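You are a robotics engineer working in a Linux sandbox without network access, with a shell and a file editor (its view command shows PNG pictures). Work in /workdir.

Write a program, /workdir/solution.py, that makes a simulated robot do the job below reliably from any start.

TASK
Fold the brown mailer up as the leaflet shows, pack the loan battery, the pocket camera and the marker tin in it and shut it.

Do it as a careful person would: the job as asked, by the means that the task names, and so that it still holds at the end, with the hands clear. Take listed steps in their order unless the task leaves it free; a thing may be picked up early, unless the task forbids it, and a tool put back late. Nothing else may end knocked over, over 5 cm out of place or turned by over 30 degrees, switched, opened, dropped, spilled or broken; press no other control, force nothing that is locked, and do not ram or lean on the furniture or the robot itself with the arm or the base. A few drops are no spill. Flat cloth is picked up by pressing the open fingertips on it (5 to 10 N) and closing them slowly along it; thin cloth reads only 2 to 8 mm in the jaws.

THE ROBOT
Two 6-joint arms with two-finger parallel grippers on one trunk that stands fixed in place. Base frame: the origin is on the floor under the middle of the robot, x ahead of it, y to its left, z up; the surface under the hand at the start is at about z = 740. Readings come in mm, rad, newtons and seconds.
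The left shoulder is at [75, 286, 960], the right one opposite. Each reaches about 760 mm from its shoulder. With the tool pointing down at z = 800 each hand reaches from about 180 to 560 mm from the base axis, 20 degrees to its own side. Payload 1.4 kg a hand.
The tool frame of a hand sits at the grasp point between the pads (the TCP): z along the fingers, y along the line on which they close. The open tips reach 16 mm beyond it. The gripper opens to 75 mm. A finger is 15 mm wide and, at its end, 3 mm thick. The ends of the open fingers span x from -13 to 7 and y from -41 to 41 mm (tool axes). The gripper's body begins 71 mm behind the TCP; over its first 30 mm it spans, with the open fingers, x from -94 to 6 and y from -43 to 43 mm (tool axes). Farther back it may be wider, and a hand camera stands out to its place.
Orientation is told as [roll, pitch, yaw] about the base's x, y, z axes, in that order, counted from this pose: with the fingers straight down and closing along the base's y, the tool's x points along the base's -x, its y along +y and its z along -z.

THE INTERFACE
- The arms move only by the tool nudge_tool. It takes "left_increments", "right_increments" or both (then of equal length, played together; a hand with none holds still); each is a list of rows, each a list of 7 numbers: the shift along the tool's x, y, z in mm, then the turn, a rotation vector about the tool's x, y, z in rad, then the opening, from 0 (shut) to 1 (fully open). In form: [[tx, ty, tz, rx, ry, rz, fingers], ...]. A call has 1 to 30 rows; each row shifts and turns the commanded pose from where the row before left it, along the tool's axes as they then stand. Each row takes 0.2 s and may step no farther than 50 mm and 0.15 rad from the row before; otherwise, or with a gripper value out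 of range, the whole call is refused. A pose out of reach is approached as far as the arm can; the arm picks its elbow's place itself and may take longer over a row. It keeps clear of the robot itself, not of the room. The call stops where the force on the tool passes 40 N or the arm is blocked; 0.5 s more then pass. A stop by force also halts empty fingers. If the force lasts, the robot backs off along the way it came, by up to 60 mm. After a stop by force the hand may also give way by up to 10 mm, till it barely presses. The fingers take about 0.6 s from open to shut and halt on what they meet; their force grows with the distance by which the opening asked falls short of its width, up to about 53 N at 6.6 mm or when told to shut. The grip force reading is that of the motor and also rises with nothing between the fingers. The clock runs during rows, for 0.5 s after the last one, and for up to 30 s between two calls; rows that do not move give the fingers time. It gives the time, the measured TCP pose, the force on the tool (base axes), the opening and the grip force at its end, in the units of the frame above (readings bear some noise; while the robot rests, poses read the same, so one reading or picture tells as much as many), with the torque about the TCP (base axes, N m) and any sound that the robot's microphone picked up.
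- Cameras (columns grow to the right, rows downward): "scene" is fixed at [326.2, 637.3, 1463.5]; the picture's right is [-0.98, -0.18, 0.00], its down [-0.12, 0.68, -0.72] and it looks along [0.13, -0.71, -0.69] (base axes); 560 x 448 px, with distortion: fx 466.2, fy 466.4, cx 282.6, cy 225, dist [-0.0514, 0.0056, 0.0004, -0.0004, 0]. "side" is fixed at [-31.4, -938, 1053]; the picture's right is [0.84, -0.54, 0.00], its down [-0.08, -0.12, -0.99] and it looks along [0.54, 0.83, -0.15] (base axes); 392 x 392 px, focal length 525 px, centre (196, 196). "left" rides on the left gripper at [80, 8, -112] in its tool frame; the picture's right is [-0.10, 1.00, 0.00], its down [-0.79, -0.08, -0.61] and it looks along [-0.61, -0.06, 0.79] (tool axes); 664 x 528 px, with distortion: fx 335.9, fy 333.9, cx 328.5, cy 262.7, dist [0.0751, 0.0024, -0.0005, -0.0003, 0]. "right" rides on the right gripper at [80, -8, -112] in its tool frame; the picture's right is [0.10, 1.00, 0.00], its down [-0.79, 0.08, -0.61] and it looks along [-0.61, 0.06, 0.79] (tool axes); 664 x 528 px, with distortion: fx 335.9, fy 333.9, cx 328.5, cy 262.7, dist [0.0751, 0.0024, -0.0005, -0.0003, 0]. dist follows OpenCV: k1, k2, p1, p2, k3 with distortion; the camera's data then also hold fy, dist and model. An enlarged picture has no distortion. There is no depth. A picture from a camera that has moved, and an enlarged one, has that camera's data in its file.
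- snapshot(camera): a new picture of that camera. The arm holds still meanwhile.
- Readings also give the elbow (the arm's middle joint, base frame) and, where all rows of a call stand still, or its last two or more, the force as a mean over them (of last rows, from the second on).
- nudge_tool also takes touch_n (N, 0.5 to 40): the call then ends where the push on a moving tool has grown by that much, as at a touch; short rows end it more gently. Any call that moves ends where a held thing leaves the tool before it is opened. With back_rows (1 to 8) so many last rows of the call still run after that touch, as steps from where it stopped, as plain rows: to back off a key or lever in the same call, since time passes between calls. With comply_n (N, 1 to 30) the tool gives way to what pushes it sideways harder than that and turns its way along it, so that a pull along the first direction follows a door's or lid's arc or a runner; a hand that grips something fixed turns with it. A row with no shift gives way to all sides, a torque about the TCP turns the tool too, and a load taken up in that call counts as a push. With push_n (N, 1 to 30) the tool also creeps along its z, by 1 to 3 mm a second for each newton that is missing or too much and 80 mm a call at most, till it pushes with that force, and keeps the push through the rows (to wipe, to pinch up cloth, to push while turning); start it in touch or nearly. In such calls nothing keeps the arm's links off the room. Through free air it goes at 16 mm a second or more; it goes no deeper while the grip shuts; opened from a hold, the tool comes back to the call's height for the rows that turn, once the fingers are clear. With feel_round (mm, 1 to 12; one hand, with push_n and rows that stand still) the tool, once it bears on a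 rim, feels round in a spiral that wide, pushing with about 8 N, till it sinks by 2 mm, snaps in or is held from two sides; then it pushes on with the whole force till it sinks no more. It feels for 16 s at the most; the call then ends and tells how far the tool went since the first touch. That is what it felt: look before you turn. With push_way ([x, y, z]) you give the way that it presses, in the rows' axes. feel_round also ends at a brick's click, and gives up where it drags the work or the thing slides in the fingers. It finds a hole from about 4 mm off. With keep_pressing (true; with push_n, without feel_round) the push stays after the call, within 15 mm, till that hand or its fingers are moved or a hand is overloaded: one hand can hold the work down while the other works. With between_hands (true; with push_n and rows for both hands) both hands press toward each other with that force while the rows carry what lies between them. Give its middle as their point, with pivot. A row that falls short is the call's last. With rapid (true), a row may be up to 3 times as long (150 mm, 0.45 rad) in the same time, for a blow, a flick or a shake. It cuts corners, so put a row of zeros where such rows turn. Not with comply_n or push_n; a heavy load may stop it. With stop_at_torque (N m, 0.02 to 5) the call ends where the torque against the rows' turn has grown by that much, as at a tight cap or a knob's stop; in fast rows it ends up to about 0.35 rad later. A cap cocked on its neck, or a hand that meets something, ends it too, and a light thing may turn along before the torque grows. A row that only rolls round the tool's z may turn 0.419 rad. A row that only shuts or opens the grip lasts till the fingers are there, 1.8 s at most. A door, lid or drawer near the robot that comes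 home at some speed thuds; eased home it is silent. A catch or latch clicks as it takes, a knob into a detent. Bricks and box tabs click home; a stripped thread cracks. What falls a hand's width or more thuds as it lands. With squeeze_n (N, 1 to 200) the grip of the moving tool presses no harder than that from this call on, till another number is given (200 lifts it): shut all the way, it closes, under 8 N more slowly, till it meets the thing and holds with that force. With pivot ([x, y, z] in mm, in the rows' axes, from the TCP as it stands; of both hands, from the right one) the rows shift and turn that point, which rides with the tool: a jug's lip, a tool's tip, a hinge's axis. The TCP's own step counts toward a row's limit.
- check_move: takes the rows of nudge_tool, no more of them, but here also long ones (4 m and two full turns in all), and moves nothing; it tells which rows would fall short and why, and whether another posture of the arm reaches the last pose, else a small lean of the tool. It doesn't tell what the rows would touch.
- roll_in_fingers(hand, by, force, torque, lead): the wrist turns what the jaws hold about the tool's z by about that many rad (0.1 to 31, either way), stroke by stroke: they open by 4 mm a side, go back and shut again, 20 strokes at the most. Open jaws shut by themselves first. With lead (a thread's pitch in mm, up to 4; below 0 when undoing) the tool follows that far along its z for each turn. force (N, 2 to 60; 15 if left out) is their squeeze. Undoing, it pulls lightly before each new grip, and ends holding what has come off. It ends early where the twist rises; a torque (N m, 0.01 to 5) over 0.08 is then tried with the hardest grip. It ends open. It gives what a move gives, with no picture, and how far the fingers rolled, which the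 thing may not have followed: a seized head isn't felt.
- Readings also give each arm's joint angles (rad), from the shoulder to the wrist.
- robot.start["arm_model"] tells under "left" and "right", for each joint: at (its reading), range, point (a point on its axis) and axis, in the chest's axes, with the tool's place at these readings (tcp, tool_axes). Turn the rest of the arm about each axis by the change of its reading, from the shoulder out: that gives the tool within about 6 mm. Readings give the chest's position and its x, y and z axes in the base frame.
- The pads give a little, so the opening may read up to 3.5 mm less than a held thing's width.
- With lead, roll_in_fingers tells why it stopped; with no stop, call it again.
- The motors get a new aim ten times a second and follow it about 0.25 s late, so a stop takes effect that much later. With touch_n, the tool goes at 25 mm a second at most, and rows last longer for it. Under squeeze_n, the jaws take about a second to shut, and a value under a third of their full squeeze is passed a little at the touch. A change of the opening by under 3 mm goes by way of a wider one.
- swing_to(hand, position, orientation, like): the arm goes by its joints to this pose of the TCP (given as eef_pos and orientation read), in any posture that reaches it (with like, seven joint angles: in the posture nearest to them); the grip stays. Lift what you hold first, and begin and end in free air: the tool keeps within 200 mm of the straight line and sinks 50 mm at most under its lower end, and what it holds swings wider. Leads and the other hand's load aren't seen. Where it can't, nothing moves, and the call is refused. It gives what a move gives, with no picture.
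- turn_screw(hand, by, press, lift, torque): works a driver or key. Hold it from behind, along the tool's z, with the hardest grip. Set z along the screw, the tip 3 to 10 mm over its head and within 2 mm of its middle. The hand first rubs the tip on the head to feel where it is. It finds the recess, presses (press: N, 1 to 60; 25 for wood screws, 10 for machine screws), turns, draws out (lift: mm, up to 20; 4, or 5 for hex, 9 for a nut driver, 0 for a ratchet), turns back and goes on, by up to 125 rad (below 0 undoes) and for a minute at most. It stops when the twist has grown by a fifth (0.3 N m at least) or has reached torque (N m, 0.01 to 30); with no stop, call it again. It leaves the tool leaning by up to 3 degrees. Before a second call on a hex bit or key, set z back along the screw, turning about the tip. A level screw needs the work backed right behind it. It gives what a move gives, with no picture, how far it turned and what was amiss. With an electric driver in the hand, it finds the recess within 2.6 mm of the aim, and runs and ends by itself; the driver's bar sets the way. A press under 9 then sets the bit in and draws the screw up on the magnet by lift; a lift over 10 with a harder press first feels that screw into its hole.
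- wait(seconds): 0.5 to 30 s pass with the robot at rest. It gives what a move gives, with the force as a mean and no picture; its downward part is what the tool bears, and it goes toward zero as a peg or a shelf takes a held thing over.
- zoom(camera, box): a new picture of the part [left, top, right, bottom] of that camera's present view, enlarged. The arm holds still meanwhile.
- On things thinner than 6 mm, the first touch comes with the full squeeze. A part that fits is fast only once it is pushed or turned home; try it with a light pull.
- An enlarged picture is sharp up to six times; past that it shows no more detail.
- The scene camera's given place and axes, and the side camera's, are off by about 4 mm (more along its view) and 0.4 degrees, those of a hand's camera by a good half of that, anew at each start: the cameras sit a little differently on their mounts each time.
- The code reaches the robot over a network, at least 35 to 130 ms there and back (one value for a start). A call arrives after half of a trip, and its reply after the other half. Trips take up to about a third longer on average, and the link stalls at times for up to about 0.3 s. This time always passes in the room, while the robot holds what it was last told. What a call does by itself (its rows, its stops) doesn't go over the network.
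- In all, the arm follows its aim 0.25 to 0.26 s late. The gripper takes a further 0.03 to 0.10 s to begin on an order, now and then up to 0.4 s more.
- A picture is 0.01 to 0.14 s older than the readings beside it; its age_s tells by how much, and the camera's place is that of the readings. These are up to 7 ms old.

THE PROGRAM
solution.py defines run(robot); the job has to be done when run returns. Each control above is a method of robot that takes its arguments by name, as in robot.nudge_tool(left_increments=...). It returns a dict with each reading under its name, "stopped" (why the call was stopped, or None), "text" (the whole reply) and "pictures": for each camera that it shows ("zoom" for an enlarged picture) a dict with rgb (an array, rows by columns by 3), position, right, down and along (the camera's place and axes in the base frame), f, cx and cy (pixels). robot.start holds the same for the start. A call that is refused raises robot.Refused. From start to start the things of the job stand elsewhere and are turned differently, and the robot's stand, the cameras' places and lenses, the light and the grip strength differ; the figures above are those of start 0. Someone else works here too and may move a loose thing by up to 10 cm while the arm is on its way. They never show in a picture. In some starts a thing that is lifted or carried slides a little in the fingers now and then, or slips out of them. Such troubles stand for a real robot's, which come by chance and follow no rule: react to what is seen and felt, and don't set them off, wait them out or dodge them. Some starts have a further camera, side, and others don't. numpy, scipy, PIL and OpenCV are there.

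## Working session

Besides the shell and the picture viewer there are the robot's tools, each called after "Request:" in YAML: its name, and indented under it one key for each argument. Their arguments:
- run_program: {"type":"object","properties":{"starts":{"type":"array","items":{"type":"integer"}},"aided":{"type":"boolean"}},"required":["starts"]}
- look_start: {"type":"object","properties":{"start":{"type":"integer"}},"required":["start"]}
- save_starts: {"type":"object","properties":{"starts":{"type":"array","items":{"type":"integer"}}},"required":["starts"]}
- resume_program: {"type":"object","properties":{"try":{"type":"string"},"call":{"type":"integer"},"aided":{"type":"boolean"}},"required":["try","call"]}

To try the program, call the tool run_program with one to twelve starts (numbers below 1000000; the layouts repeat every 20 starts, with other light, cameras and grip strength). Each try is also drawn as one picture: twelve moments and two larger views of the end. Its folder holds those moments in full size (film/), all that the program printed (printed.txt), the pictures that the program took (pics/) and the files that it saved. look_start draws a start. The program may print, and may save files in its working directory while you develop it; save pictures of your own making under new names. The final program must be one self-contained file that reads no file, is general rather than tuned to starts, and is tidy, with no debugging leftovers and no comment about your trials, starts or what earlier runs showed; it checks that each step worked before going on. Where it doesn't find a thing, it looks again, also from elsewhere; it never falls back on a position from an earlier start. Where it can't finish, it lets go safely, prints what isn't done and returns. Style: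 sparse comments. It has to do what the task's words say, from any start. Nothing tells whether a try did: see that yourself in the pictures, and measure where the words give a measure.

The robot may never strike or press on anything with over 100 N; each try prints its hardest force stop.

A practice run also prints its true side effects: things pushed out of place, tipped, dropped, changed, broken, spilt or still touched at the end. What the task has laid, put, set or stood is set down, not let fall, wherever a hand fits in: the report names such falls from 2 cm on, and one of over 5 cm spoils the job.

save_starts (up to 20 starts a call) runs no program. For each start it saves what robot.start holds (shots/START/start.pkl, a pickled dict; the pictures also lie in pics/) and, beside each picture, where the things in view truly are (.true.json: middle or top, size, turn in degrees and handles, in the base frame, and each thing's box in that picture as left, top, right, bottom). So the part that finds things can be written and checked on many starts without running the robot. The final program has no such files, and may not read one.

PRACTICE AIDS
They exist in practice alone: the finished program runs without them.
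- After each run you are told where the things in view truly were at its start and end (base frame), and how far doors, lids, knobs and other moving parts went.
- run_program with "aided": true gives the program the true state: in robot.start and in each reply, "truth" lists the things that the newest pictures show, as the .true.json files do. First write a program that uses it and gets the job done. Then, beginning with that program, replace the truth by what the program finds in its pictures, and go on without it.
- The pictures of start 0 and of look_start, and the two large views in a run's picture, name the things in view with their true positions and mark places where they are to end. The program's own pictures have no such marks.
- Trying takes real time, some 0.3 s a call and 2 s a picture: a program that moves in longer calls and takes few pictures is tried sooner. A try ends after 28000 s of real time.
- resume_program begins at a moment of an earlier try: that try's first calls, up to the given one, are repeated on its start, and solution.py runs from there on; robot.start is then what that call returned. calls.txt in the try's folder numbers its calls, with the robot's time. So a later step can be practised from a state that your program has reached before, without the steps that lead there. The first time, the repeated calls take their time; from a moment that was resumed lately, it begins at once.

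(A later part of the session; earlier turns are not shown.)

```bash
cd /workdir/dev && cat e_setup.py f_track.py g_bench.py
```

```text
# ---------------------------------------------------------------- finding the blank

def viewpoint(rig, hand, spot, distance, lean, twist):
    """A pose from which the hand camera has a spot in the free part of its picture."""
    shoulder = vec(60, 300 * SIDE[hand], 0)
    heading = np.degrees(np.arctan2(*(spot - shoulder)[1::-1]))
    for more in range(0, 45, 5):
        R = leaning(heading, lean + more, twist)
        T = pose(R, spot - distance * R @ unit([-0.36, 0, 1]) - R @ rig[hand].mount[:3, 3])
        if rig[hand].solve(T)[1] > 0.12 and T[2, 3] > TABLE + 65 and apply(T, rig[hand].mount[:3, 3])[0] > 205:
            return T
    return None


def take_views(rig, hand, spot, stances):
    """Looks at a spot from each (distance, lean, twist) in reach; returns (joint angles, play, view) of each."""
    arm, views, lags = rig[hand], [], []
    for stance in stances:
        T = viewpoint(rig, hand, spot, *stance)
        if T is not None:
            rig.play({hand: rig.sweep(hand, T, 1.0) + [(T, 1.0, FREE)]})
            views.append((arm.q, arm.way, rig.look(hand)))
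            lags.append((arm.lead / arm.slack, arm.aim - arm.q))
    rig.play({hand: rig.sweep(hand, parked(hand))})
    if len(views) > 3:
        rig.learn_friction(hand, lags)
    return views


def add_sightings(rig, hand, views, blank):
    for q, play, view in views:
        view.place = rig[hand].true(q) @ rig[hand].mount
        seen = fit_blank(view, blank)
        if seen is not None:
            rig.sightings.append((hand, q, play, len(rig.places), *seen))


def align_scene(rig, blank):
    view = rig.look('scene', apply(blank, [0, 50, 0]), 260)
    seen = fit_blank(view, blank, 25)
    if seen is not None:
        R = rot(np.cross(unit(view.place[:3, :3] @ seen[0][:3, 3]), unit(blank[:3, 3] - view.place[:3, 3])))
        rig.scene_error = about(view.place[:3, 3], rotvec(R)) @ rig.scene_error
        note('scene', difference(inv(blank) @ rig.scene_error @ view.given @ seen[0]) * [1, 1, 1, 57, 57, 57])
    return view


def survey(rig):
    """Finds the blank, and calibrates both arms and their cameras on it."""
    rig.play({hand: rig.sweep(hand, parked(hand), 1.0) for hand in HANDS})
    pictures = [rig.look('scene')]
    for hand in HANDS:
        pictures += [view for *_, view in take_views(rig, hand, vec(460, 170 * SIDE[hand], TABLE), ((400, 0, 0),))]
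    blank, share = find_blank(pictures)
    if share < 0.5:
        raise Unfinished('the mailer was not found')
    for hand in HANDS:
        views = take_views(rig, hand, apply(blank, [0, 25, 0]),
                           ((300, 0, 0), (260, 10, 70), (260, 30, 20), (240, 25, -60), (250, 5, -85), (230, 10, 0)))
        mount = fit_mount([view for *_, view in views], rig[hand].mount)
        if mount is None:
            raise Unfinished('the fingers do not show in the hand camera')
        rig[hand].mount = mount
        add_sightings(rig, hand, views, blank)
    blank = rig.calibrate(blank)
    align_scene(rig, blank)
    return blank


def resurvey(rig, blank):
    """Calibrates further on the blank where it is going to be folded."""
    for hand in HANDS:
        add_sightings(rig, hand, take_views(rig, hand, apply(blank, [-30 * SIDE[hand], 20, 0]),
                                            ((330, 36, 0), (240, 35, -70), (230, 20, 50))), blank)
    blank = rig.calibrate(blank)
    align_scene(rig, blank)
    return blank


# ---------------------------------------------------------------- following the mailer as it is folded

NAMES = list(PANELS)
CORNERS = np.array([np.vstack([p[3], np.repeat(p[3][-1:], 13 - len(p[3]), 0)]) for p in PANELS.values()])


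def lineage(name):
    return [] if name is None else lineage(PANELS[name][0]) + [name]


def panel_edges():
    """Points along all outlines: place, outward normal, panel, and whether the card is cut there."""
    parts = [edge_samples(panel[3], 6) for panel in PANELS.values()]
    points, normals = (np.vstack(x) for x in zip(*parts))
    cut = ~np.any([inside(panel[3], points + 0.7 * normals) for panel in PANELS.values()], 0)
    return points + [0, 0, CARD / 2], normals, np.repeat(np.arange(len(parts)), [len(p[0]) for p in parts]), cut


EDGE_POINTS, EDGE_NORMALS, EDGE_PANEL, EDGE_CUT = panel_edges()
CARRIES = np.array([[a in lineage(b) for b in NAMES] for a in NAMES])


def first_hits(frames, eye, points):
    """How far along the line from the eye to each point (at 1) the nearest panel lies."""
    start = np.einsum('pk,pkj->pj', eye - frames[:, :3, 3], frames[:, :3, :3]) - [0, 0, CARD / 2]
    rays = (points - eye) @ frames[:, :3, :3]
    t = -start[:, 2:] / (rays[..., 2] + 1e-9)
    x, y = start[:, :1] + t * rays[..., 0], start[:, 1:2] + t * rays[..., 1]
    low, high = CORNERS.min(1), CORNERS.max(1)
    p, n = np.nonzero((t > 0) & (x > low[:, :1]) & (x < high[:, :1]) & (y > low[:, 1:]) & (y < high[:, 1:]))
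    a, b, x, y = CORNERS[p, :-1], CORNERS[p, 1:], x[p, n, None], y[p, n, None]
    b = np.concatenate([b[:, :-1], a[:, :1]], 1)
    rise = b[..., 1] - a[..., 1]
    hit = (((a[..., 1] > y) != (b[..., 1] > y))
           & (x < a[..., 0] + (y - a[..., 1]) * (b[..., 0] - a[..., 0]) / np.where(rise == 0, 1e-9, rise))).sum(1) % 2 == 1
    nearest = np.full(len(points), np.inf)
    np.minimum.at(nearest, n[hit], t[p, n][hit])
    return nearest


def edge_layers(view):
    """Per pixel: red tint, strength of lines, card, mat."""
    if not hasattr(view, 'layers'):
        smooth = cv2.GaussianBlur(view.rgb, (0, 0), 1.0)
        light = np.log(cv2.GaussianBlur(view.rgb[..., 1], (0, 0), 0.7) + 12)
        lines = cv2.GaussianBlur(np.hypot(*np.gradient(light)), (0, 0), 1.2)
        view.layers = np.dstack([np.clip(tints(view.rgb)[0], -0.55, 0.25), lines, is_card(smooth), is_mat(smooth)]).astype(np.float32)
    return view.layers


def match_edges(view, frames, reach, chosen=slice(None)):
    """For the model's edges in view: point, panel, normal, how far out along it the edge shows, if found, if it could be."""
    eye, F = view.place[:3, 3], frames[EDGE_PANEL[chosen]]
    P = np.einsum('nij,nj->ni', F[:, :3, :3], EDGE_POINTS[chosen]) + F[:, :3, 3]
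    out = np.einsum('nij,nj->ni', F[:, :3, :3], EDGE_NORMALS[chosen])
    along, distance = np.cross(F[:, :3, 2], out), np.linalg.norm(P - eye, axis=1)
    m = np.cross(P - eye, along) / distance[:, None]
    size = np.linalg.norm(m, axis=1)
    m *= (np.where((m * out).sum(1) < 0, -1, 1) / (size + 1e-9))[:, None]
    own, beyond = (first_hits(frames, eye, np.vstack([P - 0.3 * m, P + 3 * m])).reshape(2, -1) - 1) * distance
    outline = np.isinf(beyond)
    use = (own > -3) & (size > 0.3) & (outline | (EDGE_CUT[chosen] & (beyond > 4))) & ((P - eye) @ view.place[:3, 2] > 0.55 * distance)
    P, m, along, outline, F = (x[use] for x in (P, m, along, outline, F))
    if not len(P):
        return P, EDGE_PANEL[:0], m, np.zeros(0), np.zeros(0, bool), np.zeros(0, bool)
    step = max(0.4, reach / 20)
    side, half = int(round(max(2.4 / step, 2))), int(round(max(0.8 / step, 1)))
    offsets = step * np.arange(-int(reach / step) - side, int(reach / step) + side + 1)
    uv = view.project(P + (outline * CARD / 2 * abs((m * F[:, :3, 2]).sum(1)))[:, None] * m)
    across, tangent = view.project(P + m) - view.project(P), view.project(P + along) - view.project(P)
    line = np.float32(uv[:, None] + across[:, None] * offsets[:, None])
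    red, lines, card, mat = sum(cv2.remap(edge_layers(view), line + np.float32(k * tangent[:, None]), None, cv2.INTER_LINEAR)
                                for k in (-2, 0, 2)).transpose(2, 0, 1) / 3
    drop = (np.roll(red, half, 1) - np.roll(red, -half, 1))[:, side:-side] / 0.15
    ridge = (lines[:, side:-side] - (lines[:, :-2 * side] + lines[:, 2 * side:]) / 2) / 0.012
    score = np.where(outline[:, None], drop, ridge)
    valid = (card[:, :-2 * side] > 0.6) & (np.where(outline[:, None], mat, card)[:, 2 * side:] > 0.6) & (score > 1)
    valid[:, 1:-1] &= (score[:, 1:-1] >= score[:, :-2]) & (score[:, 1:-1] >= score[:, 2:])
    at, height = peaks(score, valid * np.exp(-0.7 * (offsets[side:-side] / reach) ** 2) * np.minimum(1, 4 / np.maximum(score, 1)))
    clear = (card + mat)[:, [0, -1]].min(1) > 0.6
    return P, EDGE_PANEL[chosen][use], m, offsets[side] + step * at, height > 0, clear & (outline | (card[:, -1] > 0.6))


def stacked(place, angles):
    return place @ np.array(list(panel_frames(angles).values()))


def support(views, place, angles, chosen=slice(None), reach=2.4):
    """The numbers of model edge points that the pictures confirm and that they refute."""
    matches = [match_edges(view, stacked(place, angles), reach, chosen) for view in views]
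    return sum(m[4].sum() for m in matches), sum((m[5] & ~m[4]).sum() for m in matches)


def refine(views, place, angles, spreads, reaches, slip=15.0):
    """Fits the place and the creases named in spreads to the edges; returns them with the standard errors."""
    free = [NAMES.index(name) for name in spreads]
    x0 = np.r_[place[:2, 3], np.degrees(yaw_of(place)), [angles.get(name, 0) for name in spreads]]
    x, prior = x0.copy(), np.diag(np.r_[slip, slip, slip / 2, list(spreads.values())] ** -2.0)
    for reach in reaches:
        frames = stacked(place, angles)
        P, panel, m, miss, found, _ = (np.concatenate(a) for a in zip(*[match_edges(view, frames, reach) for view in views]))
        P, panel, m, miss = P[found], panel[found], m[found], miss[found]
        turns = [(place[:3, 3], UP, True)] + [(apply(frames[i], PANELS[NAMES[i]][1]), frames[i, :3, :3] @ PANELS[NAMES[i]][2],
                                               CARRIES[i, panel]) for i in free]
        J = np.column_stack([m[:, :2]] + [(np.cross(axis, P - at) * m).sum(1) * moved * np.pi / 180 for at, axis, moved in turns])
        step = np.zeros(len(x))
        for scale in np.array([0.8, 0.4, 0.25, 0.2]) * reach:
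            weight = 0.25 / (1 + ((miss - J @ step) / max(scale, 0.6)) ** 2) / max(scale, 0.6) ** 2
            normal = J.T @ (J * weight[:, None]) + prior
            step = np.linalg.solve(normal, J.T @ (weight * miss) + prior @ (x0 - x))
        x += step
        place, angles = planar(x[0], x[1], np.radians(x[2])), {**angles, **dict(zip(spreads, x[3:]))}
    return place, angles, dict(zip(('x', 'y', 'yaw', *spreads), np.sqrt(np.diag(np.linalg.inv(normal)))))


def track(views, place, angles, ranges, locked):
    """The mailer's place and crease angles. Creases named in ranges are searched there; the rest stay near their values."""
    place, angles, _ = refine(views, place, angles, {}, (30, 20, 12, 8, 5))
    loose = {name: 3.0 for name in NAMES[1:] if abs(angles[name]) > 1 and name not in locked}
    for name, (low, high) in ranges.items():
        chosen, tries = CARRIES[NAMES.index(name), EDGE_PANEL], np.arange(low, high + 1, 5.0)
        scores = [np.dot(support(views, place, {**angles, name: a}, chosen, 4), (1, -0.7)) - abs(a - angles.get(name, 0)) / 30 for a in tries]
        angles = {**angles, name: tries[np.argmax(scores)]}
        loose[name] = 8.0
    return refine(views, place, angles, loose, (8, 5, 3, 2.4))


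# ---------------------------------------------------------------- working at the mailer
# Side s is +1 for the right hand, which works at +u, and -1 for the left. Moves are written for the right hand
# and mirrored for the left. An attitude is (heading, lean, twist) in degrees; heading 0 points along v, 90 along -u.

HAND = {1: 'right', -1: 'left'}


def way(angle):
    return vec(np.cos(np.radians(angle)), np.sin(np.radians(angle)))


def shut_fingers():
    """Points on the outside of the shut fingers, in the tool frame."""
    z = np.r_[15.6, 14, np.arange(12, -58, -2.0)]
    back = np.interp(-z, [-15.6, -12, 10, 40, 58], [-6, -10, -32, -62, -90])
    half = np.interp(-z, [-15.6, -12, 10, 40, 58], [2.4, 3.8, 7.7, 20, 30])
    return np.vstack([np.column_stack([6 + t * (back - 6), s * half, z]) for t in np.linspace(0, 1, 6) for s in (1, -1)])


FINGERS = shut_fingers()
MARK = {1: '+', -1: '-'}


class Bench:
    def __init__(self, rig, place):
        self.rig, self.place = rig, place
        self.angles = dict.fromkeys(NAMES[1:], 0.0)
        self.locked = []
        self.holds = {}
        self.things = {}

    def tip(self, s, point, attitude, contact=TIP):
        heading, lean, twist, outward = (*attitude, 0)[:4]
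        R = self.place[:3, :3] @ rot([0, s * np.radians(outward), 0]) @ leaning(90 + s * heading, lean, s * twist)
        return pose(R, apply(self.place, np.multiply(point, [s, 1, 1])) - R @ np.multiply(contact, [1, s, 1]))

    def behind(self, s, panel, angles, spot, attitude, force=0.0, fixed='base', face=-1):
        """The pose and push with which the shut fingers bear on a panel's outer face, their tip behind a spot of it."""
        frames = panel_frames(angles)
        F = self.place @ inv(frames[fixed]) @ frames[panel]
        T = self.tip(s, (0, 0, 0), attitude)
        T = shifted(T, apply(F, [s * spot[0], spot[1], CARD / 2]) - apply(T, TIP))
        points = apply(inv(F) @ T, FINGERS)
        depth = (-face * (points[inside(PANELS[panel][3], points), 2] - CARD / 2)).max() + CARD / 2
        return shifted(T, face * depth * F[:3, 2]), -face * force * F[:3, 2]

    def push(self, s, *force):
        return self.place[:3, :3] @ np.multiply(force, [s, 1, 1])

    def reached(self, s, contact=TIP):
        return apply(inv(self.place) @ self.rig[HAND[s]].pose, np.multiply(contact, [1, s, 1])) * [s, 1, 1]

    def go(self, s, *stops, **pace):
        self.rig.move(HAND[s], *stops, **pace)

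    def bring(self, s, T, grip=None, above=30, clear=110):
        """Takes a hand over the top to a pose; it travels at the given height above the table at least."""
        rig, hand = self.rig, HAND[s]
        grip = rig[hand].grip if grip is None else grip
        self.holds.pop(s, None)
        now, over = rig[hand].target, shifted(T, above * UP)
        up, down = (shifted(X, max(0, TABLE + clear - X[2, 3]) * UP) for X in (now, over))
        path = rig.line(hand, FREE, up)
        if rig[hand].lost:
            rig.play({hand: path})
            rig.settle(hand)
            path = []
        rig.play({hand: path + rig.sweep(hand, down, grip, up) + [(X, grip, FREE) for X in between(down, over, 25)]})
        rig.settle(hand)
        if above:
            rig.move(hand, T, step=12)

    def shift(self, s, *by, **pace):
        self.holds.pop(s, None)
        self.go(s, FREE, shifted(self.rig[HAND[s]].target, self.push(s, *by)), **pace)

    def hold(self, s, spot, attitude=(50, 36, 0), clear=110):
        """Presses the card down with the shut fingers."""
        if self.holds.get(s) != spot:
            self.bring(s, self.tip(s, (*spot, CARD + 1.0), attitude, (4, 0, 15.6)), 0.0, 15, clear)
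            self.go(s, -14 * UP)
            self.holds[s] = spot
            note('hold', s, self.reached(s, (4, 0, 15.6)) - [*spot, CARD])

    def pinch(self, s, squeeze=40):
        """Shuts the fingers on card."""
        width = self.rig.grasp(HAND[s], squeeze)
        show(self, 'pinched %.1f' % width)
        if width < 0.5:
            raise Mishap('the fingers missed the card')

    def watch(self, s, attitude=(62, 36, 0), distance=340):
        """Takes a hand out of the way, to where its camera has the mailer in view."""
        arm = self.rig[HAND[s]]
        R = self.tip(s, (0, 0, 0), attitude)[:3, :3]
        T = pose(R, apply(self.place, [-15 * s, 10, 50]) - R @ (distance * unit([-0.36, 0, 1]) + arm.mount[:3, 3]))
        if gap(T, arm.target)[0] > 25:
            self.bring(s, T, 1.0, 0, 130)

    def let_go(self):
        """Draws both hands back along their fingers, opening them a little first if they pinch."""
        self.holds = {}
        for s, hand in HAND.items():
            arm = self.rig[hand]
            if self.reached(s)[2] < 230:
                grip = min(1.0, self.rig.width(hand) / 75 + 0.15) if self.rig.width(hand) > 0.5 else 0.0
                try:
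                    self.go(s, FREE, grip, shifted(arm.target @ pose(p=[0, 0, -55]), 15 * UP), step=12)
                except Mishap:
                    pass

    def inspect(self, ranges={}):
        """Measures the mailer anew; creases named in ranges may have come to lie anywhere in them."""
        free = [s for s in HAND if s not in self.holds]
        for s in free:
            self.watch(s)
        views = [self.rig.look('scene', apply(self.place, [0, 30, 40]), 230)] + [self.rig.look(HAND[s]) for s in free]
        self.place, self.angles, errors = track(views, self.place, self.angles, ranges, self.locked)

    def ensure(self, what, done, act, ranges, tries=3, needed=True):
        """Acts till the measured crease angles say that it is done."""
        for _ in range(tries):
            if done(self.angles):
                return
            note('STEP', what)
            try:
                act()
            except Mishap as mishap:
                print('While trying to ' + what + ':', mishap)
                self.let_go()
            self.inspect(ranges)
        if needed and not done(self.angles):
            raise Unfinished('could not ' + what)


def between(A, B, step):
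    n = int(np.ceil(gap(A, B)[0] / step))
    return [blend(A, B, (i + 1) / n) for i in range(n)]


def heading_to(hand, p):
    return np.degrees(np.arctan2(p[1] - 300 * SIDE[hand], p[0] - 60))


def distance_to(hand, p):
    return np.hypot(p[0] - 60, p[1] - 300 * SIDE[hand])


# ---------------------------------------------------------------- sliding the blank

BLANK_MIDDLE = vec(0, 50, 0)
DRAG_SPOTS = [vec(s * u, v, CARD) for s in (1, -1) for u, v in ((178, 0), (122, 0), (60, -77), (115, -72), (115, 75), (105, 165), (50, 222))]


def on_the_way(start, goal, t):
    """The blank's pose part of the way to a goal, turning about its middle."""
    a, b = apply(start, BLANK_MIDDLE), apply(goal, BLANK_MIDDLE)
    yaw = yaw_of(start) + t * wrap(yaw_of(goal) - yaw_of(start))
    return planar(*(a + t * (b - a))[:2], yaw) @ pose(p=-BLANK_MIDDLE)


def drag_pose(hand, p):
    R = leaning(heading_to(hand, p), np.clip((distance_to(hand, p) - 215) / 6, 0, 38))
    return pose(R, p - R @ [4, 0, 15.6])


def drag_room(left, right, edge):
    """How much room two pressing fingertips have to spare, in mm."""
    return min(left[1] - right[1] - 130, np.linalg.norm(left - right) - 220, left[0] - edge - 25, right[0] - edge - 25,
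               *(min(575 - distance_to(h, p), distance_to(h, p) - 235, p[0] - 235) for h, p in zip(HANDS, (left, right))))


def plan_drag(start, goal, edge):
    """The two spots that carry the blank farthest toward the goal, and the share of the way."""
    shares, best = np.linspace(0, 1, 21), (0, 0, None)
    tracks = [[apply(on_the_way(start, goal, t), spot) for t in shares] for spot in DRAG_SPOTS]
    for a, left in zip(DRAG_SPOTS, tracks):
        for b, right in zip(DRAG_SPOTS, tracks):
            room = np.minimum.accumulate([drag_room(p, q, edge) for p, q in zip(left, right)])
            if room[0] > 0:
                last = (room > 0).sum() - 1
                best = max(best, (shares[last], min(room[last], 40) + np.linalg.norm(a - b) / 5, (a, b)), key=lambda x: x[:2])
    return best[2], best[0]


def drag(bench, goal, edge, press=6.0, friction=0.5):
    rig, start = bench.rig, bench.place
    spots, share = plan_drag(start, goal, edge)
    if not share:
        raise Unfinished('the blank cannot be reached with both hands')
    tracks = {hand: [apply(on_the_way(start, goal, t), spot) for t in np.linspace(0, share, 41)] for hand, spot in zip(HANDS, spots)}
    length = max(np.linalg.norm(np.diff(track, axis=0), axis=1).sum() for track in tracks.values())
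    first = {hand: drag_pose(hand, tracks[hand][0]) for hand in HANDS}
    rig.play({hand: rig.sweep(hand, shifted(first[hand], 70 * UP), 0.0) for hand in HANDS})
    rig.play({hand: rig.line(hand, shifted(first[hand], 15 * UP), first[hand], -press * UP, step=14) for hand in HANDS})
    shares = np.linspace(0, share, int(length / 9) + 3)
    paths = {}
    for hand, spot in zip(HANDS, spots):
        track = np.array([apply(on_the_way(start, goal, t), spot) for t in shares])
        steps = np.diff(track, axis=0)
        pulls = steps / np.maximum(np.linalg.norm(steps, axis=1), 2)[:, None] * friction * press
        paths[hand] = [(drag_pose(hand, p), 0.0, pull - press * UP) for p, pull in zip(track[1:], pulls)]
        paths[hand].append(paths[hand][-1])
    rig.play(paths)
    ends = [apply(rig[hand].pose, [4, 0, 15.6]) for hand in HANDS]
    note('drag', spots, share, [e - tracks[h][-1] for h, e in zip(HANDS, ends)])
    rig.play({hand: rig.line(hand, (drag_pose(hand, p), FREE), shifted(drag_pose(hand, p), 70 * UP)) for hand, p in zip(HANDS, ends)})
    bench.place = on_the_way(start, goal, share)
```

```bash
cd /workdir/dev && cat h_items.py k_job.py
```

```text
# ---------------------------------------------------------------- seeing the three things
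# A thing's frame: origin on the table under its middle (the camera's: of its body), x along its length or its lens.

THINGS = {'battery': (70, 40, 26), 'camera': (36, 36, 28), 'tin': (46, 46, 24)}
CIRCLE = np.array([[*way(a), 0] for a in range(0, 360, 15)])


def footprint(name):
    length, width, _ = THINGS[name]
    if name == 'tin':
        return CIRCLE[::3] * width / 2
    body = [[x * length / 2, y * width / 2, 0] for x in (-1, 0, 1) for y in (-1, 0, 1)]
    return np.array(body + [[36, -11, 0], [36, 11, 0]] * (name == 'camera'))


def yellowness(rgb):
    red, blue = tints(rgb)
    return np.clip((-blue - 0.4) / 0.4, 0, 1) * (red > -0.1) * (red < 0.36) * (rgb[..., 1] > 35)


def is_red(rgb):
    red, blue = tints(rgb)
    return (red > 0.42) & (abs(blue + 0.07) < 0.2) & (rgb[..., 0] > 60)


def is_grey(rgb, least=45):
    red, blue = tints(rgb)
    return (red > -0.26) & (red < 0.12) & (abs(blue + 0.02) < 0.13) & (rgb[..., 1] > least)


def is_black(rgb, white):
    return np.clip((0.5 - rgb.max(-1) / white) / 0.12, 0, 1) * (tints(rgb)[0] > -0.28)


def likeness(view, name, tries, reach):
    """How well the thing fits the picture at each (x, y, yaw), from 0 to 1; its edges may be off by the reach."""
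    length, width, height = THINGS[name]
    turns, at = Rotation.from_euler('z', -tries[:, 2:]).as_matrix(), np.column_stack([tries[:, :2], np.full(len(tries), TABLE)])

    def colours(points):
        return view.colours(view.project(at[:, None] + np.array(points, float) @ turns))
    rim, out = (CIRCLE * width / 2, CIRCLE) if name == 'tin' else edge_samples(np.array(symmetric([(length / 2, -width / 2),
                                                                                                    (length / 2, width / 2)])), 5)
    if name == 'battery':
        facing = ((view.place[:3, 3] - at[:, None] - rim @ turns) * (out @ turns)).sum(2) > 0
        rim = rim + np.where(facing, 0, height)[..., None] * UP
        inner, outer = (yellowness(colours(rim + k * out)) for k in (-min(reach, 2.5), reach))
        return np.sqrt(np.clip(inner - outer, 0, 1).mean(1))
    inner, outer = (colours(rim + height * UP + k * reach * out) for k in (-1, 1))
    step = np.log(inner / outer)
    edge = np.minimum(1, abs(step.mean(2)) / 0.25 + step.std(2) / 0.05) * is_grey(inner, 50)
    top = colours(np.vstack([CIRCLE[::3] * r for r in (4, 9, 13)]) + height * UP)
    if name == 'tin':
        return edge.mean(1) * np.minimum(1, is_red(top).mean(1) / 0.4)
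    light = np.median(top[..., 1], 1)[:, None]
    lens, beyond = (is_black(colours([(x, y, 24 - abs(y) / 3) for x in xs for y in (-6, 0, 6)]), light) for xs in ((24, 28, 32), (54,)))
    edge *= (step.mean(2) > 0) | ~is_grey(outer)
    return edge.mean(1) * is_grey(top, 85).mean(1) * (0.5 + 0.5 * lens.mean(1)) * (1 - 0.3 * beyond.mean(1))


def fit_thing(view, name, place):
    """The thing's place near a guess, and how well it fits there."""
    x = vec(*place[:2, 3], yaw_of(place))
    steps = np.stack(np.meshgrid(range(-2, 3), range(-2, 3), [0] if name == 'tin' else range(-2, 3)), -1).reshape(-1, 3)
    for size, reach in ((3, 4), (1.5, 2.5), (0.8, 1.6)):
        tries = x + steps * size * [1, 1, 0.03]
        scores = likeness(view, name, tries, reach)
        x = np.average(tries, 0, np.exp((scores - scores.max()) / 0.03))
    return planar(*x), likeness(view, name, x[None], 2.5)[0]


def find_thing(view, name):
    """The thing's place and how well it fits, or None."""
    rgb = from_above(view, THINGS[name][2])

    def share(mask, size):
        return cv2.blur(np.float32(mask), (int(size / GRID_STEP),) * 2)[::2, ::2]
    if name == 'camera':
        likely = (share(is_grey(rgb, 85), 24) > 0.7) & (share(rgb.max(2) < 75, 70) > 0.02)
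    else:
        likely = share(is_red(rgb), 18) > 0.3 if name == 'tin' else share(yellowness(rgb) > 0.8, 55) > 0.15
    ground = from_above(view)
    steep = np.linalg.norm(GRID - view.place[:3, 3], axis=2)[::2, ::2] < 2.1 * (view.place[2, 3] - TABLE)
    spots = GRID[::2, ::2][likely & steep & (share(is_mat(ground) | is_card(ground), 100) > 0.12)][:, :2]
    if not len(spots):
        return None
    yaws = np.radians({'battery': np.arange(0, 180, 10), 'camera': np.arange(0, 360, 15), 'tin': [0]}[name])
    scores = np.array([likeness(view, name, np.column_stack([spots, np.full(len(spots), yaw)]), 4) for yaw in yaws])
    fits = []
    for _ in range(3):
        i, j = np.unravel_index(scores.argmax(), scores.shape)
        fits.append(fit_thing(view, name, planar(*spots[j], yaws[i])))
        scores[:, np.linalg.norm(spots - spots[j], axis=1) < 12] = 0
    best = max(fits, key=lambda fit: fit[1])
    return best if best[1] > 0.72 else None


# ---------------------------------------------------------------- handling the things

PACKING_LEAN = 33
HAND_BULK = np.array([[x, y, z] for y in (-43, 0, 43) for x, z in ((6, -71), (-45, -71), (-94, -71), (-94, -100), (-75, -150), (-44, -200))]
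                     + [[x, y, z] for x in (45, 106) for y in (-24, 24) for z in (-102, -138)], float)


def hand_points(T, width):
    fingers = FINGERS[::5] + np.sign(FINGERS[::5, 1:2]) * [0, width / 2, 0]
    return apply(T, np.vstack([fingers, fingers * [1, -1, 1], HAND_BULK]))


def room(bench, s, T, width, ignore=None):
    """What a hand has to spare at a pose, as a share of what it should have: in reach, and from robot, mailer and things."""
    P = hand_points(T, width)
    frames = stacked(bench.place, bench.angles)[EDGE_PANEL[::2]]
    card = np.einsum('nij,nj->ni', frames[:, :3, :3], EDGE_POINTS[::2]) + frames[:, :3, 3]
    others = [apply(place, footprint(name) + z * UP) for name, place in bench.things.items() if name != ignore for z in (12, 27)]
    obstacles = np.vstack([card[card[:, 2] > TABLE + 12], *others, [[0, 0, 0]]])
    return min(*(bench.rig[HAND[s]].solve(shifted(T, z * UP))[1] / 0.3 for z in (0, 60)), (P[:, 0].min() - 175) / 25,
               (cdist(P, obstacles).min() - 8) / 12)


def grasp_pose(place, turn, lean, tilt=0.0):
    R = place[:3, :3] @ rot([0, 0, np.radians(turn)]) @ rot([np.radians(tilt), 0, 0]) @ leaning(0, lean)
    return pose(R, place[:3, 3] + (15 + 6 * way(lean)[1]) * UP - R @ [0, 0, 9])


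def grasps(bench, name, place, packing):
    """The ways to grasp a thing there, best first, as (room, side, turn, lean)."""
    turns = {'battery': range(0, 360, 180), 'camera': range(0, 360, 180 if packing else 90), 'tin': range(0, 360, 20)}[name]
    found = []
    for s, hand in HAND.items():
        across = max(0, s * place[1, 3])
        for turn in turns if across < 130 else ():
            aside = abs(wrap(yaw_of(place) + np.radians(turn - heading_to(hand, place[:3, 3]))))
            for lean in (PACKING_LEAN,) if packing else (PACKING_LEAN, 20, 6, 41):
                if aside < 2.1 and distance_to(hand, place[:3, 3]) < 720:
                    spare = room(bench, s, grasp_pose(place, turn, lean), opening_for(name, turn), name)
                    rank = min(spare, 1) - 0.1 * aside - abs(lean - 28) / 100 - across / 200 - 0.5 * (name == 'camera' and turn % 180 > 0)
                    found.append((rank, spare, s, turn, lean))
    return [grasp[1:] for grasp in sorted(found, reverse=True) if grasp[1] > 0.1]


def width_for(name, turn):
    return 54 if name == 'camera' and turn % 180 else THINGS[name][1]


def opening_for(name, turn):
    return min(75, width_for(name, turn) + 24)


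def gripped(name, place, turn):
    """The spot of a thing that comes between the fingers."""
    return place @ pose(p=[9 * (width_for(name, turn) == 54), 0, 0])


def go_round(bench, s, grip=None):
    """Takes a hand to the side of the mailer, if its lid is up."""
    if bench.angles['back'] > 45:
        bench.bring(s, bench.tip(s, (235, -10, 140), (10, 30, 0)), grip, 0, 110)


def look_at(bench, spot, distance):
    """A picture of a spot by the hand that is nearer to it; None if it cannot get there."""
    s = 1 if spot[1] < bench.place[1, 3] else -1
    for farther, lean, twist in [(d, lean, twist) for d in (0, 50, 110) for twist in (0, -45, 45) for lean in (5, 25)]:
        T = viewpoint(bench.rig, HAND[s], vec(*spot[:2], TABLE), distance + farther, lean, twist)
        if T is not None and room(bench, s, T, 75) > 0.4:
            if bench.reached(s)[0] < 150:
                go_round(bench, s)
            bench.bring(s, T, 1.0, 0, 100)
            return bench.rig.look(HAND[s])
    return None


def locate(bench, name):
    """Finds a thing with a hand camera: where it was, else where the scene camera shows it, else all over the mat."""
    def spots():
        if name in bench.things:
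            yield bench.things.pop(name)[:3, 3], 220
        found = find_thing(bench.rig.look('scene', vec(bench.table.edge + 220, bench.table.middle, TABLE), 380), name)
        if found is not None:
            yield found[0][:3, 3], 220
        for y in (bench.table.right + 70, bench.table.left - 70, bench.table.middle):
            for x in (110, 300):
                yield vec(bench.table.edge + x, y), 330
    for spot, distance in spots():
        for _ in range(2):
            view = look_at(bench, spot, distance)
            found = None if view is None else find_thing(view, name)
            if found is None:
                break
            bench.things[name] = found[0]
            if np.linalg.norm(found[0][:2, 3] - spot[:2]) < 45:
                break
            spot, distance = found[0][:3, 3], 220
        if name in bench.things:
            return bench.things[name]
    raise Unfinished('the ' + name + ' was not found')


def take(bench, name, s, turn, lean):
    """Grasps and lifts a thing, if it is still where it was seen."""
    rig, hand, place = bench.rig, HAND[s], bench.things[name]
    T = grasp_pose(gripped(name, place, turn), turn, lean)
    bench.bring(s, shifted(T, 45 * UP), opening_for(name, turn) / 75, 0, 80)
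    now, share = fit_thing(rig.look(hand), name, place)
    note('hover', name, round(share, 2), difference(inv(place) @ now)[[0, 1, 5]] * [1, 1, 57])
    if share < 0.35 or gap(now, place)[0] > 9:
        raise Mishap('it has moved')
    bench.go(s, T, step=10)
    rig.grasp(hand, 30)
    bench.go(s, shifted(T, 60 * UP), step=12)
    check_hold(bench, name, s, turn)


def check_hold(bench, name, s, turn):
    note('width', name, bench.rig.width(HAND[s]))
    if abs(bench.rig.width(HAND[s]) + 1.5 - width_for(name, turn)) > 5:
        raise Mishap('it is not in the fingers')


def put(bench, name, s, turn, T, spare, above):
    bench.bring(s, shifted(T, above * UP), None, 0, 90)
    check_hold(bench, name, s, turn)
    bench.go(s, shifted(T, 10 * UP), (T, -1.5 * UP), step=7)
    note('put', name, apply(inv(T), bench.rig[HAND[s]].pose[:3, 3]))
    bench.go(s, FREE)
    bench.go(s, min(1.0, (width_for(name, turn) + 2 * spare) / 75))
    bench.go(s, shifted(T, (above + 15) * UP), step=12)


# ---------------------------------------------------------------- making room

class Table:
    """The mat, and how far each spot of it is from anything else."""

    def __init__(self, views, blank):
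        mat = np.any([is_mat(from_above(view)) for view in views], 0) | (blank_mask(blank, GRID.shape[:2], GRID[0, 0, :2], GRID_STEP) > 0)
        _, labels, stats, _ = cv2.connectedComponentsWithStats(cv2.morphologyEx(np.uint8(mat), cv2.MORPH_OPEN, np.ones((7, 7), np.uint8)))
        mat = labels == 1 + stats[1:, 4].argmax()
        x, y = GRID[..., 0], GRID[..., 1]
        bare = mat & (cv2.dilate(blank_mask(blank, mat.shape, GRID[0, 0, :2], GRID_STEP), np.ones((11, 11), np.uint8)) == 0)
        self.edge = x[bare.sum(1) > 25, 0].min() - 12
        self.right, self.left = y[0, bare.sum(0) > 25][[0, -1]]
        self.middle = (self.right + self.left) / 2
        near = (x > self.edge) & (x < self.edge + 395) & (y > self.right - 12) & (y < self.left + 45)
        self.clearance = cv2.distanceTransform(np.uint8((near | mat) & (x > self.edge)), cv2.DIST_L2, 3) * GRID_STEP

    def spare(self, points):
        rows, columns = np.moveaxis(np.int32((points[..., :2] - GRID[0, 0, :2]) / GRID_STEP), -1, 0)
        return self.clearance[np.clip(rows, 0, len(GRID) - 1), np.clip(columns, 0, GRID.shape[1] - 1)]


# Where the blank lies and the hands pass low, as (u, u, v, v) in the mailer frame, with +u on the leading side.
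BLANK_ZONES = ((-204, 204, -52, 52), (-141, 141, -103, 103), (-132, 132, 103, 200), (-84, 84, 200, 249))
BACK_ZONES = BLANK_ZONES + ((-266, 238, -60, 60), (100, 305, 122, 238), (130, 215, 60, 122))
SIDE_ZONES = ((-266, 376, -76, 26), (-266, 238, -76, 60), (-238, 232, -76, 100), (-212, 212, -103, 152), (215, 320, -190, -130))


def outside(points, zones):
    """How far points lie outside all zones, each given as (mailer place, leading side, rectangles)."""
    least = np.full(points.shape[:-1], np.inf)
    for place, s, boxes in zones:
        u, v, _ = np.moveaxis(apply(inv(place), points), -1, 0)
        for u0, u1, v0, v1 in boxes:
            du, dv = np.maximum(u0 - s * u, s * u - u1), np.maximum(v0 - v, v - v1)
            least = np.minimum(least, np.minimum(np.maximum(du, dv), 0) + np.hypot(np.maximum(du, 0), np.maximum(dv, 0)))
    return least


def find_spot(bench, name, grasp, zones, wishes):
    """Where a hand can set a thing down outside the zones, best also outside the wished ones, and pick it up for packing."""
    s, turn, lean = grasp
    hand, spots = HAND[s], GRID[::4, ::4].reshape(-1, 3)
    spots = spots[(bench.table.spare(spots) > 30) & (abs(distance_to(hand, spots.T) - 420) < 240) & (outside(spots, zones) > 20)]
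    options = []
    for aside in (0, -30, 30, -60, 60):
        yaws = np.radians(heading_to(hand, spots.T) + aside - turn)
        points = spots[:, None] + np.einsum('nij,kj->nki', Rotation.from_euler('z', yaws[:, None]).as_matrix(), footprint(name))
        far = np.clip((spots[:, 0] - bench.table.edge - 330) / 3, 0, 15)
        spare = np.minimum(outside(points, zones), bench.table.spare(points) - 6 - far[:, None]).min(1)
        rank = np.minimum(spare, 15) + np.clip(outside(points, wishes).min(1), -10, 15) - abs(aside) / 30
        rank -= np.linalg.norm(spots - bench.things[name][:3, 3], axis=1) / 150
        for other, place in bench.things.items():
            if other != name:
                rank -= np.clip(95 - np.linalg.norm(spots - place[:3, 3], axis=1), 0, None) / 2
        options += [(r, *spot[:2], yaw) for r, spot, yaw in zip(rank[spare > 2], spots[spare > 2], yaws[spare > 2])]
    for _, *where in sorted(options, reverse=True)[:900]:
        place = planar(*where)
        if room(bench, s, grasp_pose(gripped(name, place, turn), turn, lean), width_for(name, turn) + 14, name) > 0.3:
            if grasps(bench, name, place, True):
                return place
    return None


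def move_aside(bench, name, zones, wishes=()):
    for s, turn, lean in [grasp[1:] for grasp in grasps(bench, name, bench.things[name], False)][:4]:
        place = find_spot(bench, name, (s, turn, lean), zones, wishes)
        if place is not None:
            take(bench, name, s, turn, lean)
            put(bench, name, s, turn, grasp_pose(gripped(name, place, turn), turn, lean), 7, 35)
            bench.things[name] = place
            return
    raise Mishap('there is no way to move it aside')


def clear_zones(bench, zones, wishes=()):
    """Moves the things out of the zones."""
    def in_the_way(name):
        return outside(apply(bench.things[name], footprint(name)), zones).min() < 1
    for name in list(THINGS) * 3:
        if in_the_way(name):
            try:
                locate(bench, name)
                if in_the_way(name):
                    move_aside(bench, name, zones, wishes)
                    locate(bench, name)
            except Mishap as mishap:
                print('While trying to move the ' + name + ':', mishap)
                bench.let_go()
    if any(in_the_way(name) for name in THINGS):
        raise Unfinished('could not make room for folding')
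    for s, hand in HAND.items():
        go_round(bench, s)
        bench.bring(s, parked(hand), 1.0, 0)


# ---------------------------------------------------------------- the job

SLOTS = {'battery': (-1, 50.5, 3), 'camera': (1, 52.5, 4), 'tin': (1, 2, 8)}


def slide_to(bench, goal, zones):
    """Clears the way and drags the mailer to the goal; it turns where it has room to."""
    for _ in range(7):
        distance, angle = gap(bench.place, goal)
        if distance < 9 and angle < 0.05:
            return
        stop = goal
        if angle > 0.7:
            middle = apply(goal, BLANK_MIDDLE)
            stop = shifted(goal, [min(0, bench.table.edge + 165 - middle[0]), 0, 0])
        swept = [(on_the_way(bench.place, stop, t), 1, BLANK_ZONES) for t in np.linspace(0, 1, 13)]
        clear_zones(bench, swept, zones)
        try:
            drag(bench, stop, bench.table.edge)
        except Mishap as mishap:
            print('While trying to slide the mailer:', mishap)
            bench.let_go()
        bench.inspect()
    if gap(bench.place, goal)[0] > 25 or gap(bench.place, goal)[1] > 0.15:
        raise Unfinished('could not slide the mailer into place')


def packed(bench, name):
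    u, v, _ = np.abs(apply(inv(bench.place) @ bench.things[name], footprint(name))).max(0)
    return u < 92 and v < 54


def pack(bench, name):
    """Sets a thing down in its slot, with the hand leaning away from the lid and from the nearer side wall."""
    locate(bench, name)
    if not grasps(bench, name, bench.things[name], True):
        move_aside(bench, name, [(bench.place, 1, ((-170, 170, -90, 110),))])
        locate(bench, name)
    if not grasps(bench, name, bench.things[name], True):
        raise Mishap('it cannot be grasped')
    _, s, turn, lean = grasps(bench, name, bench.things[name], True)[0]
    side, u, v = SLOTS[name]
    v -= 9 * way(turn)[0] * (name == 'camera')
    place = bench.place @ planar(side * u, v, np.radians(90 - turn), CARD)
    take(bench, name, s, turn, lean)
    go_round(bench, s)
    put(bench, name, s, turn, grasp_pose(place, turn, lean, -4 * side * (u > 20)), 2.2, 62)
    bench.things[name] = place
    bench.shift(s, 15, -25, 25)


def pack_all(bench):
    for name in THINGS:
        for _ in range(4):
            bench.inspect()
            try:
                pack(bench, name)
                show(bench, 'packed ' + name)
                break
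            except Mishap as mishap:
                print('While trying to pack the ' + name + ':', mishap)
                bench.let_go()
            for s in HAND:
                go_round(bench, s)
        else:
            raise Unfinished('could not pack the ' + name)
    bench.inspect()


def set_up(bench):
    """Finds the mat and the things; returns the side that leads in folding, and where to fold the back and the rest."""
    rig = bench.rig
    views = [rig.look('scene')]
    for hand in HANDS:
        views += [view for x in (400, 560) for *_, view in take_views(rig, hand, vec(x, 240 * SIDE[hand], TABLE), ((340, 0, 0),))]
    table = bench.table = Table(views, bench.place)
    for name in THINGS:
        found = [fit for fit in (find_thing(view, name) for view in views[1:]) if fit is not None]
        if found:
            bench.things[name] = max(found, key=lambda fit: fit[1])[0]
    for name in THINGS:
        if name not in bench.things:
            locate(bench, name)
    y = np.clip(table.middle / 4, -15, 25)
    first = planar(np.clip(405, table.edge + 88, table.edge + 150), y, -np.pi / 2)
    return 1 if table.middle < -30 else -1, first, first if first[0, 3] > 390 else planar(405, y, -np.pi / 2)


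def prepare(bench):
    s, first, second = set_up(bench)
    note('table', bench.table.edge, bench.table.right, bench.table.left, s, first[:2, 3])
    slide_to(bench, first, [(first, s, BACK_ZONES), (second, s, SIDE_ZONES)])
    clear_zones(bench, [(bench.place, s, BACK_ZONES)], [(second, s, SIDE_ZONES)])
    clear_zones(bench, [(bench.place, s, BACK_ZONES), (bench.place, s, SIDE_ZONES)][:1 + (first is second)])
    bench.place = resurvey(bench.rig, bench.place)
    anchor(bench)
    bench.inspect()
    return s, second


def fold_and_pack(bench, s, second):
    fold_back(bench, s)
    if bench.place[0, 3] < 384:
        bench.shift(-s, 40, 0, 50)
        slide_to(bench, second, [(second, s, SIDE_ZONES)])
        clear_zones(bench, [(bench.place, s, SIDE_ZONES)])
    fold_front_and_ears(bench, s)
    fold_sides(bench, s)
    pack_all(bench)
    shut(bench, s)
```

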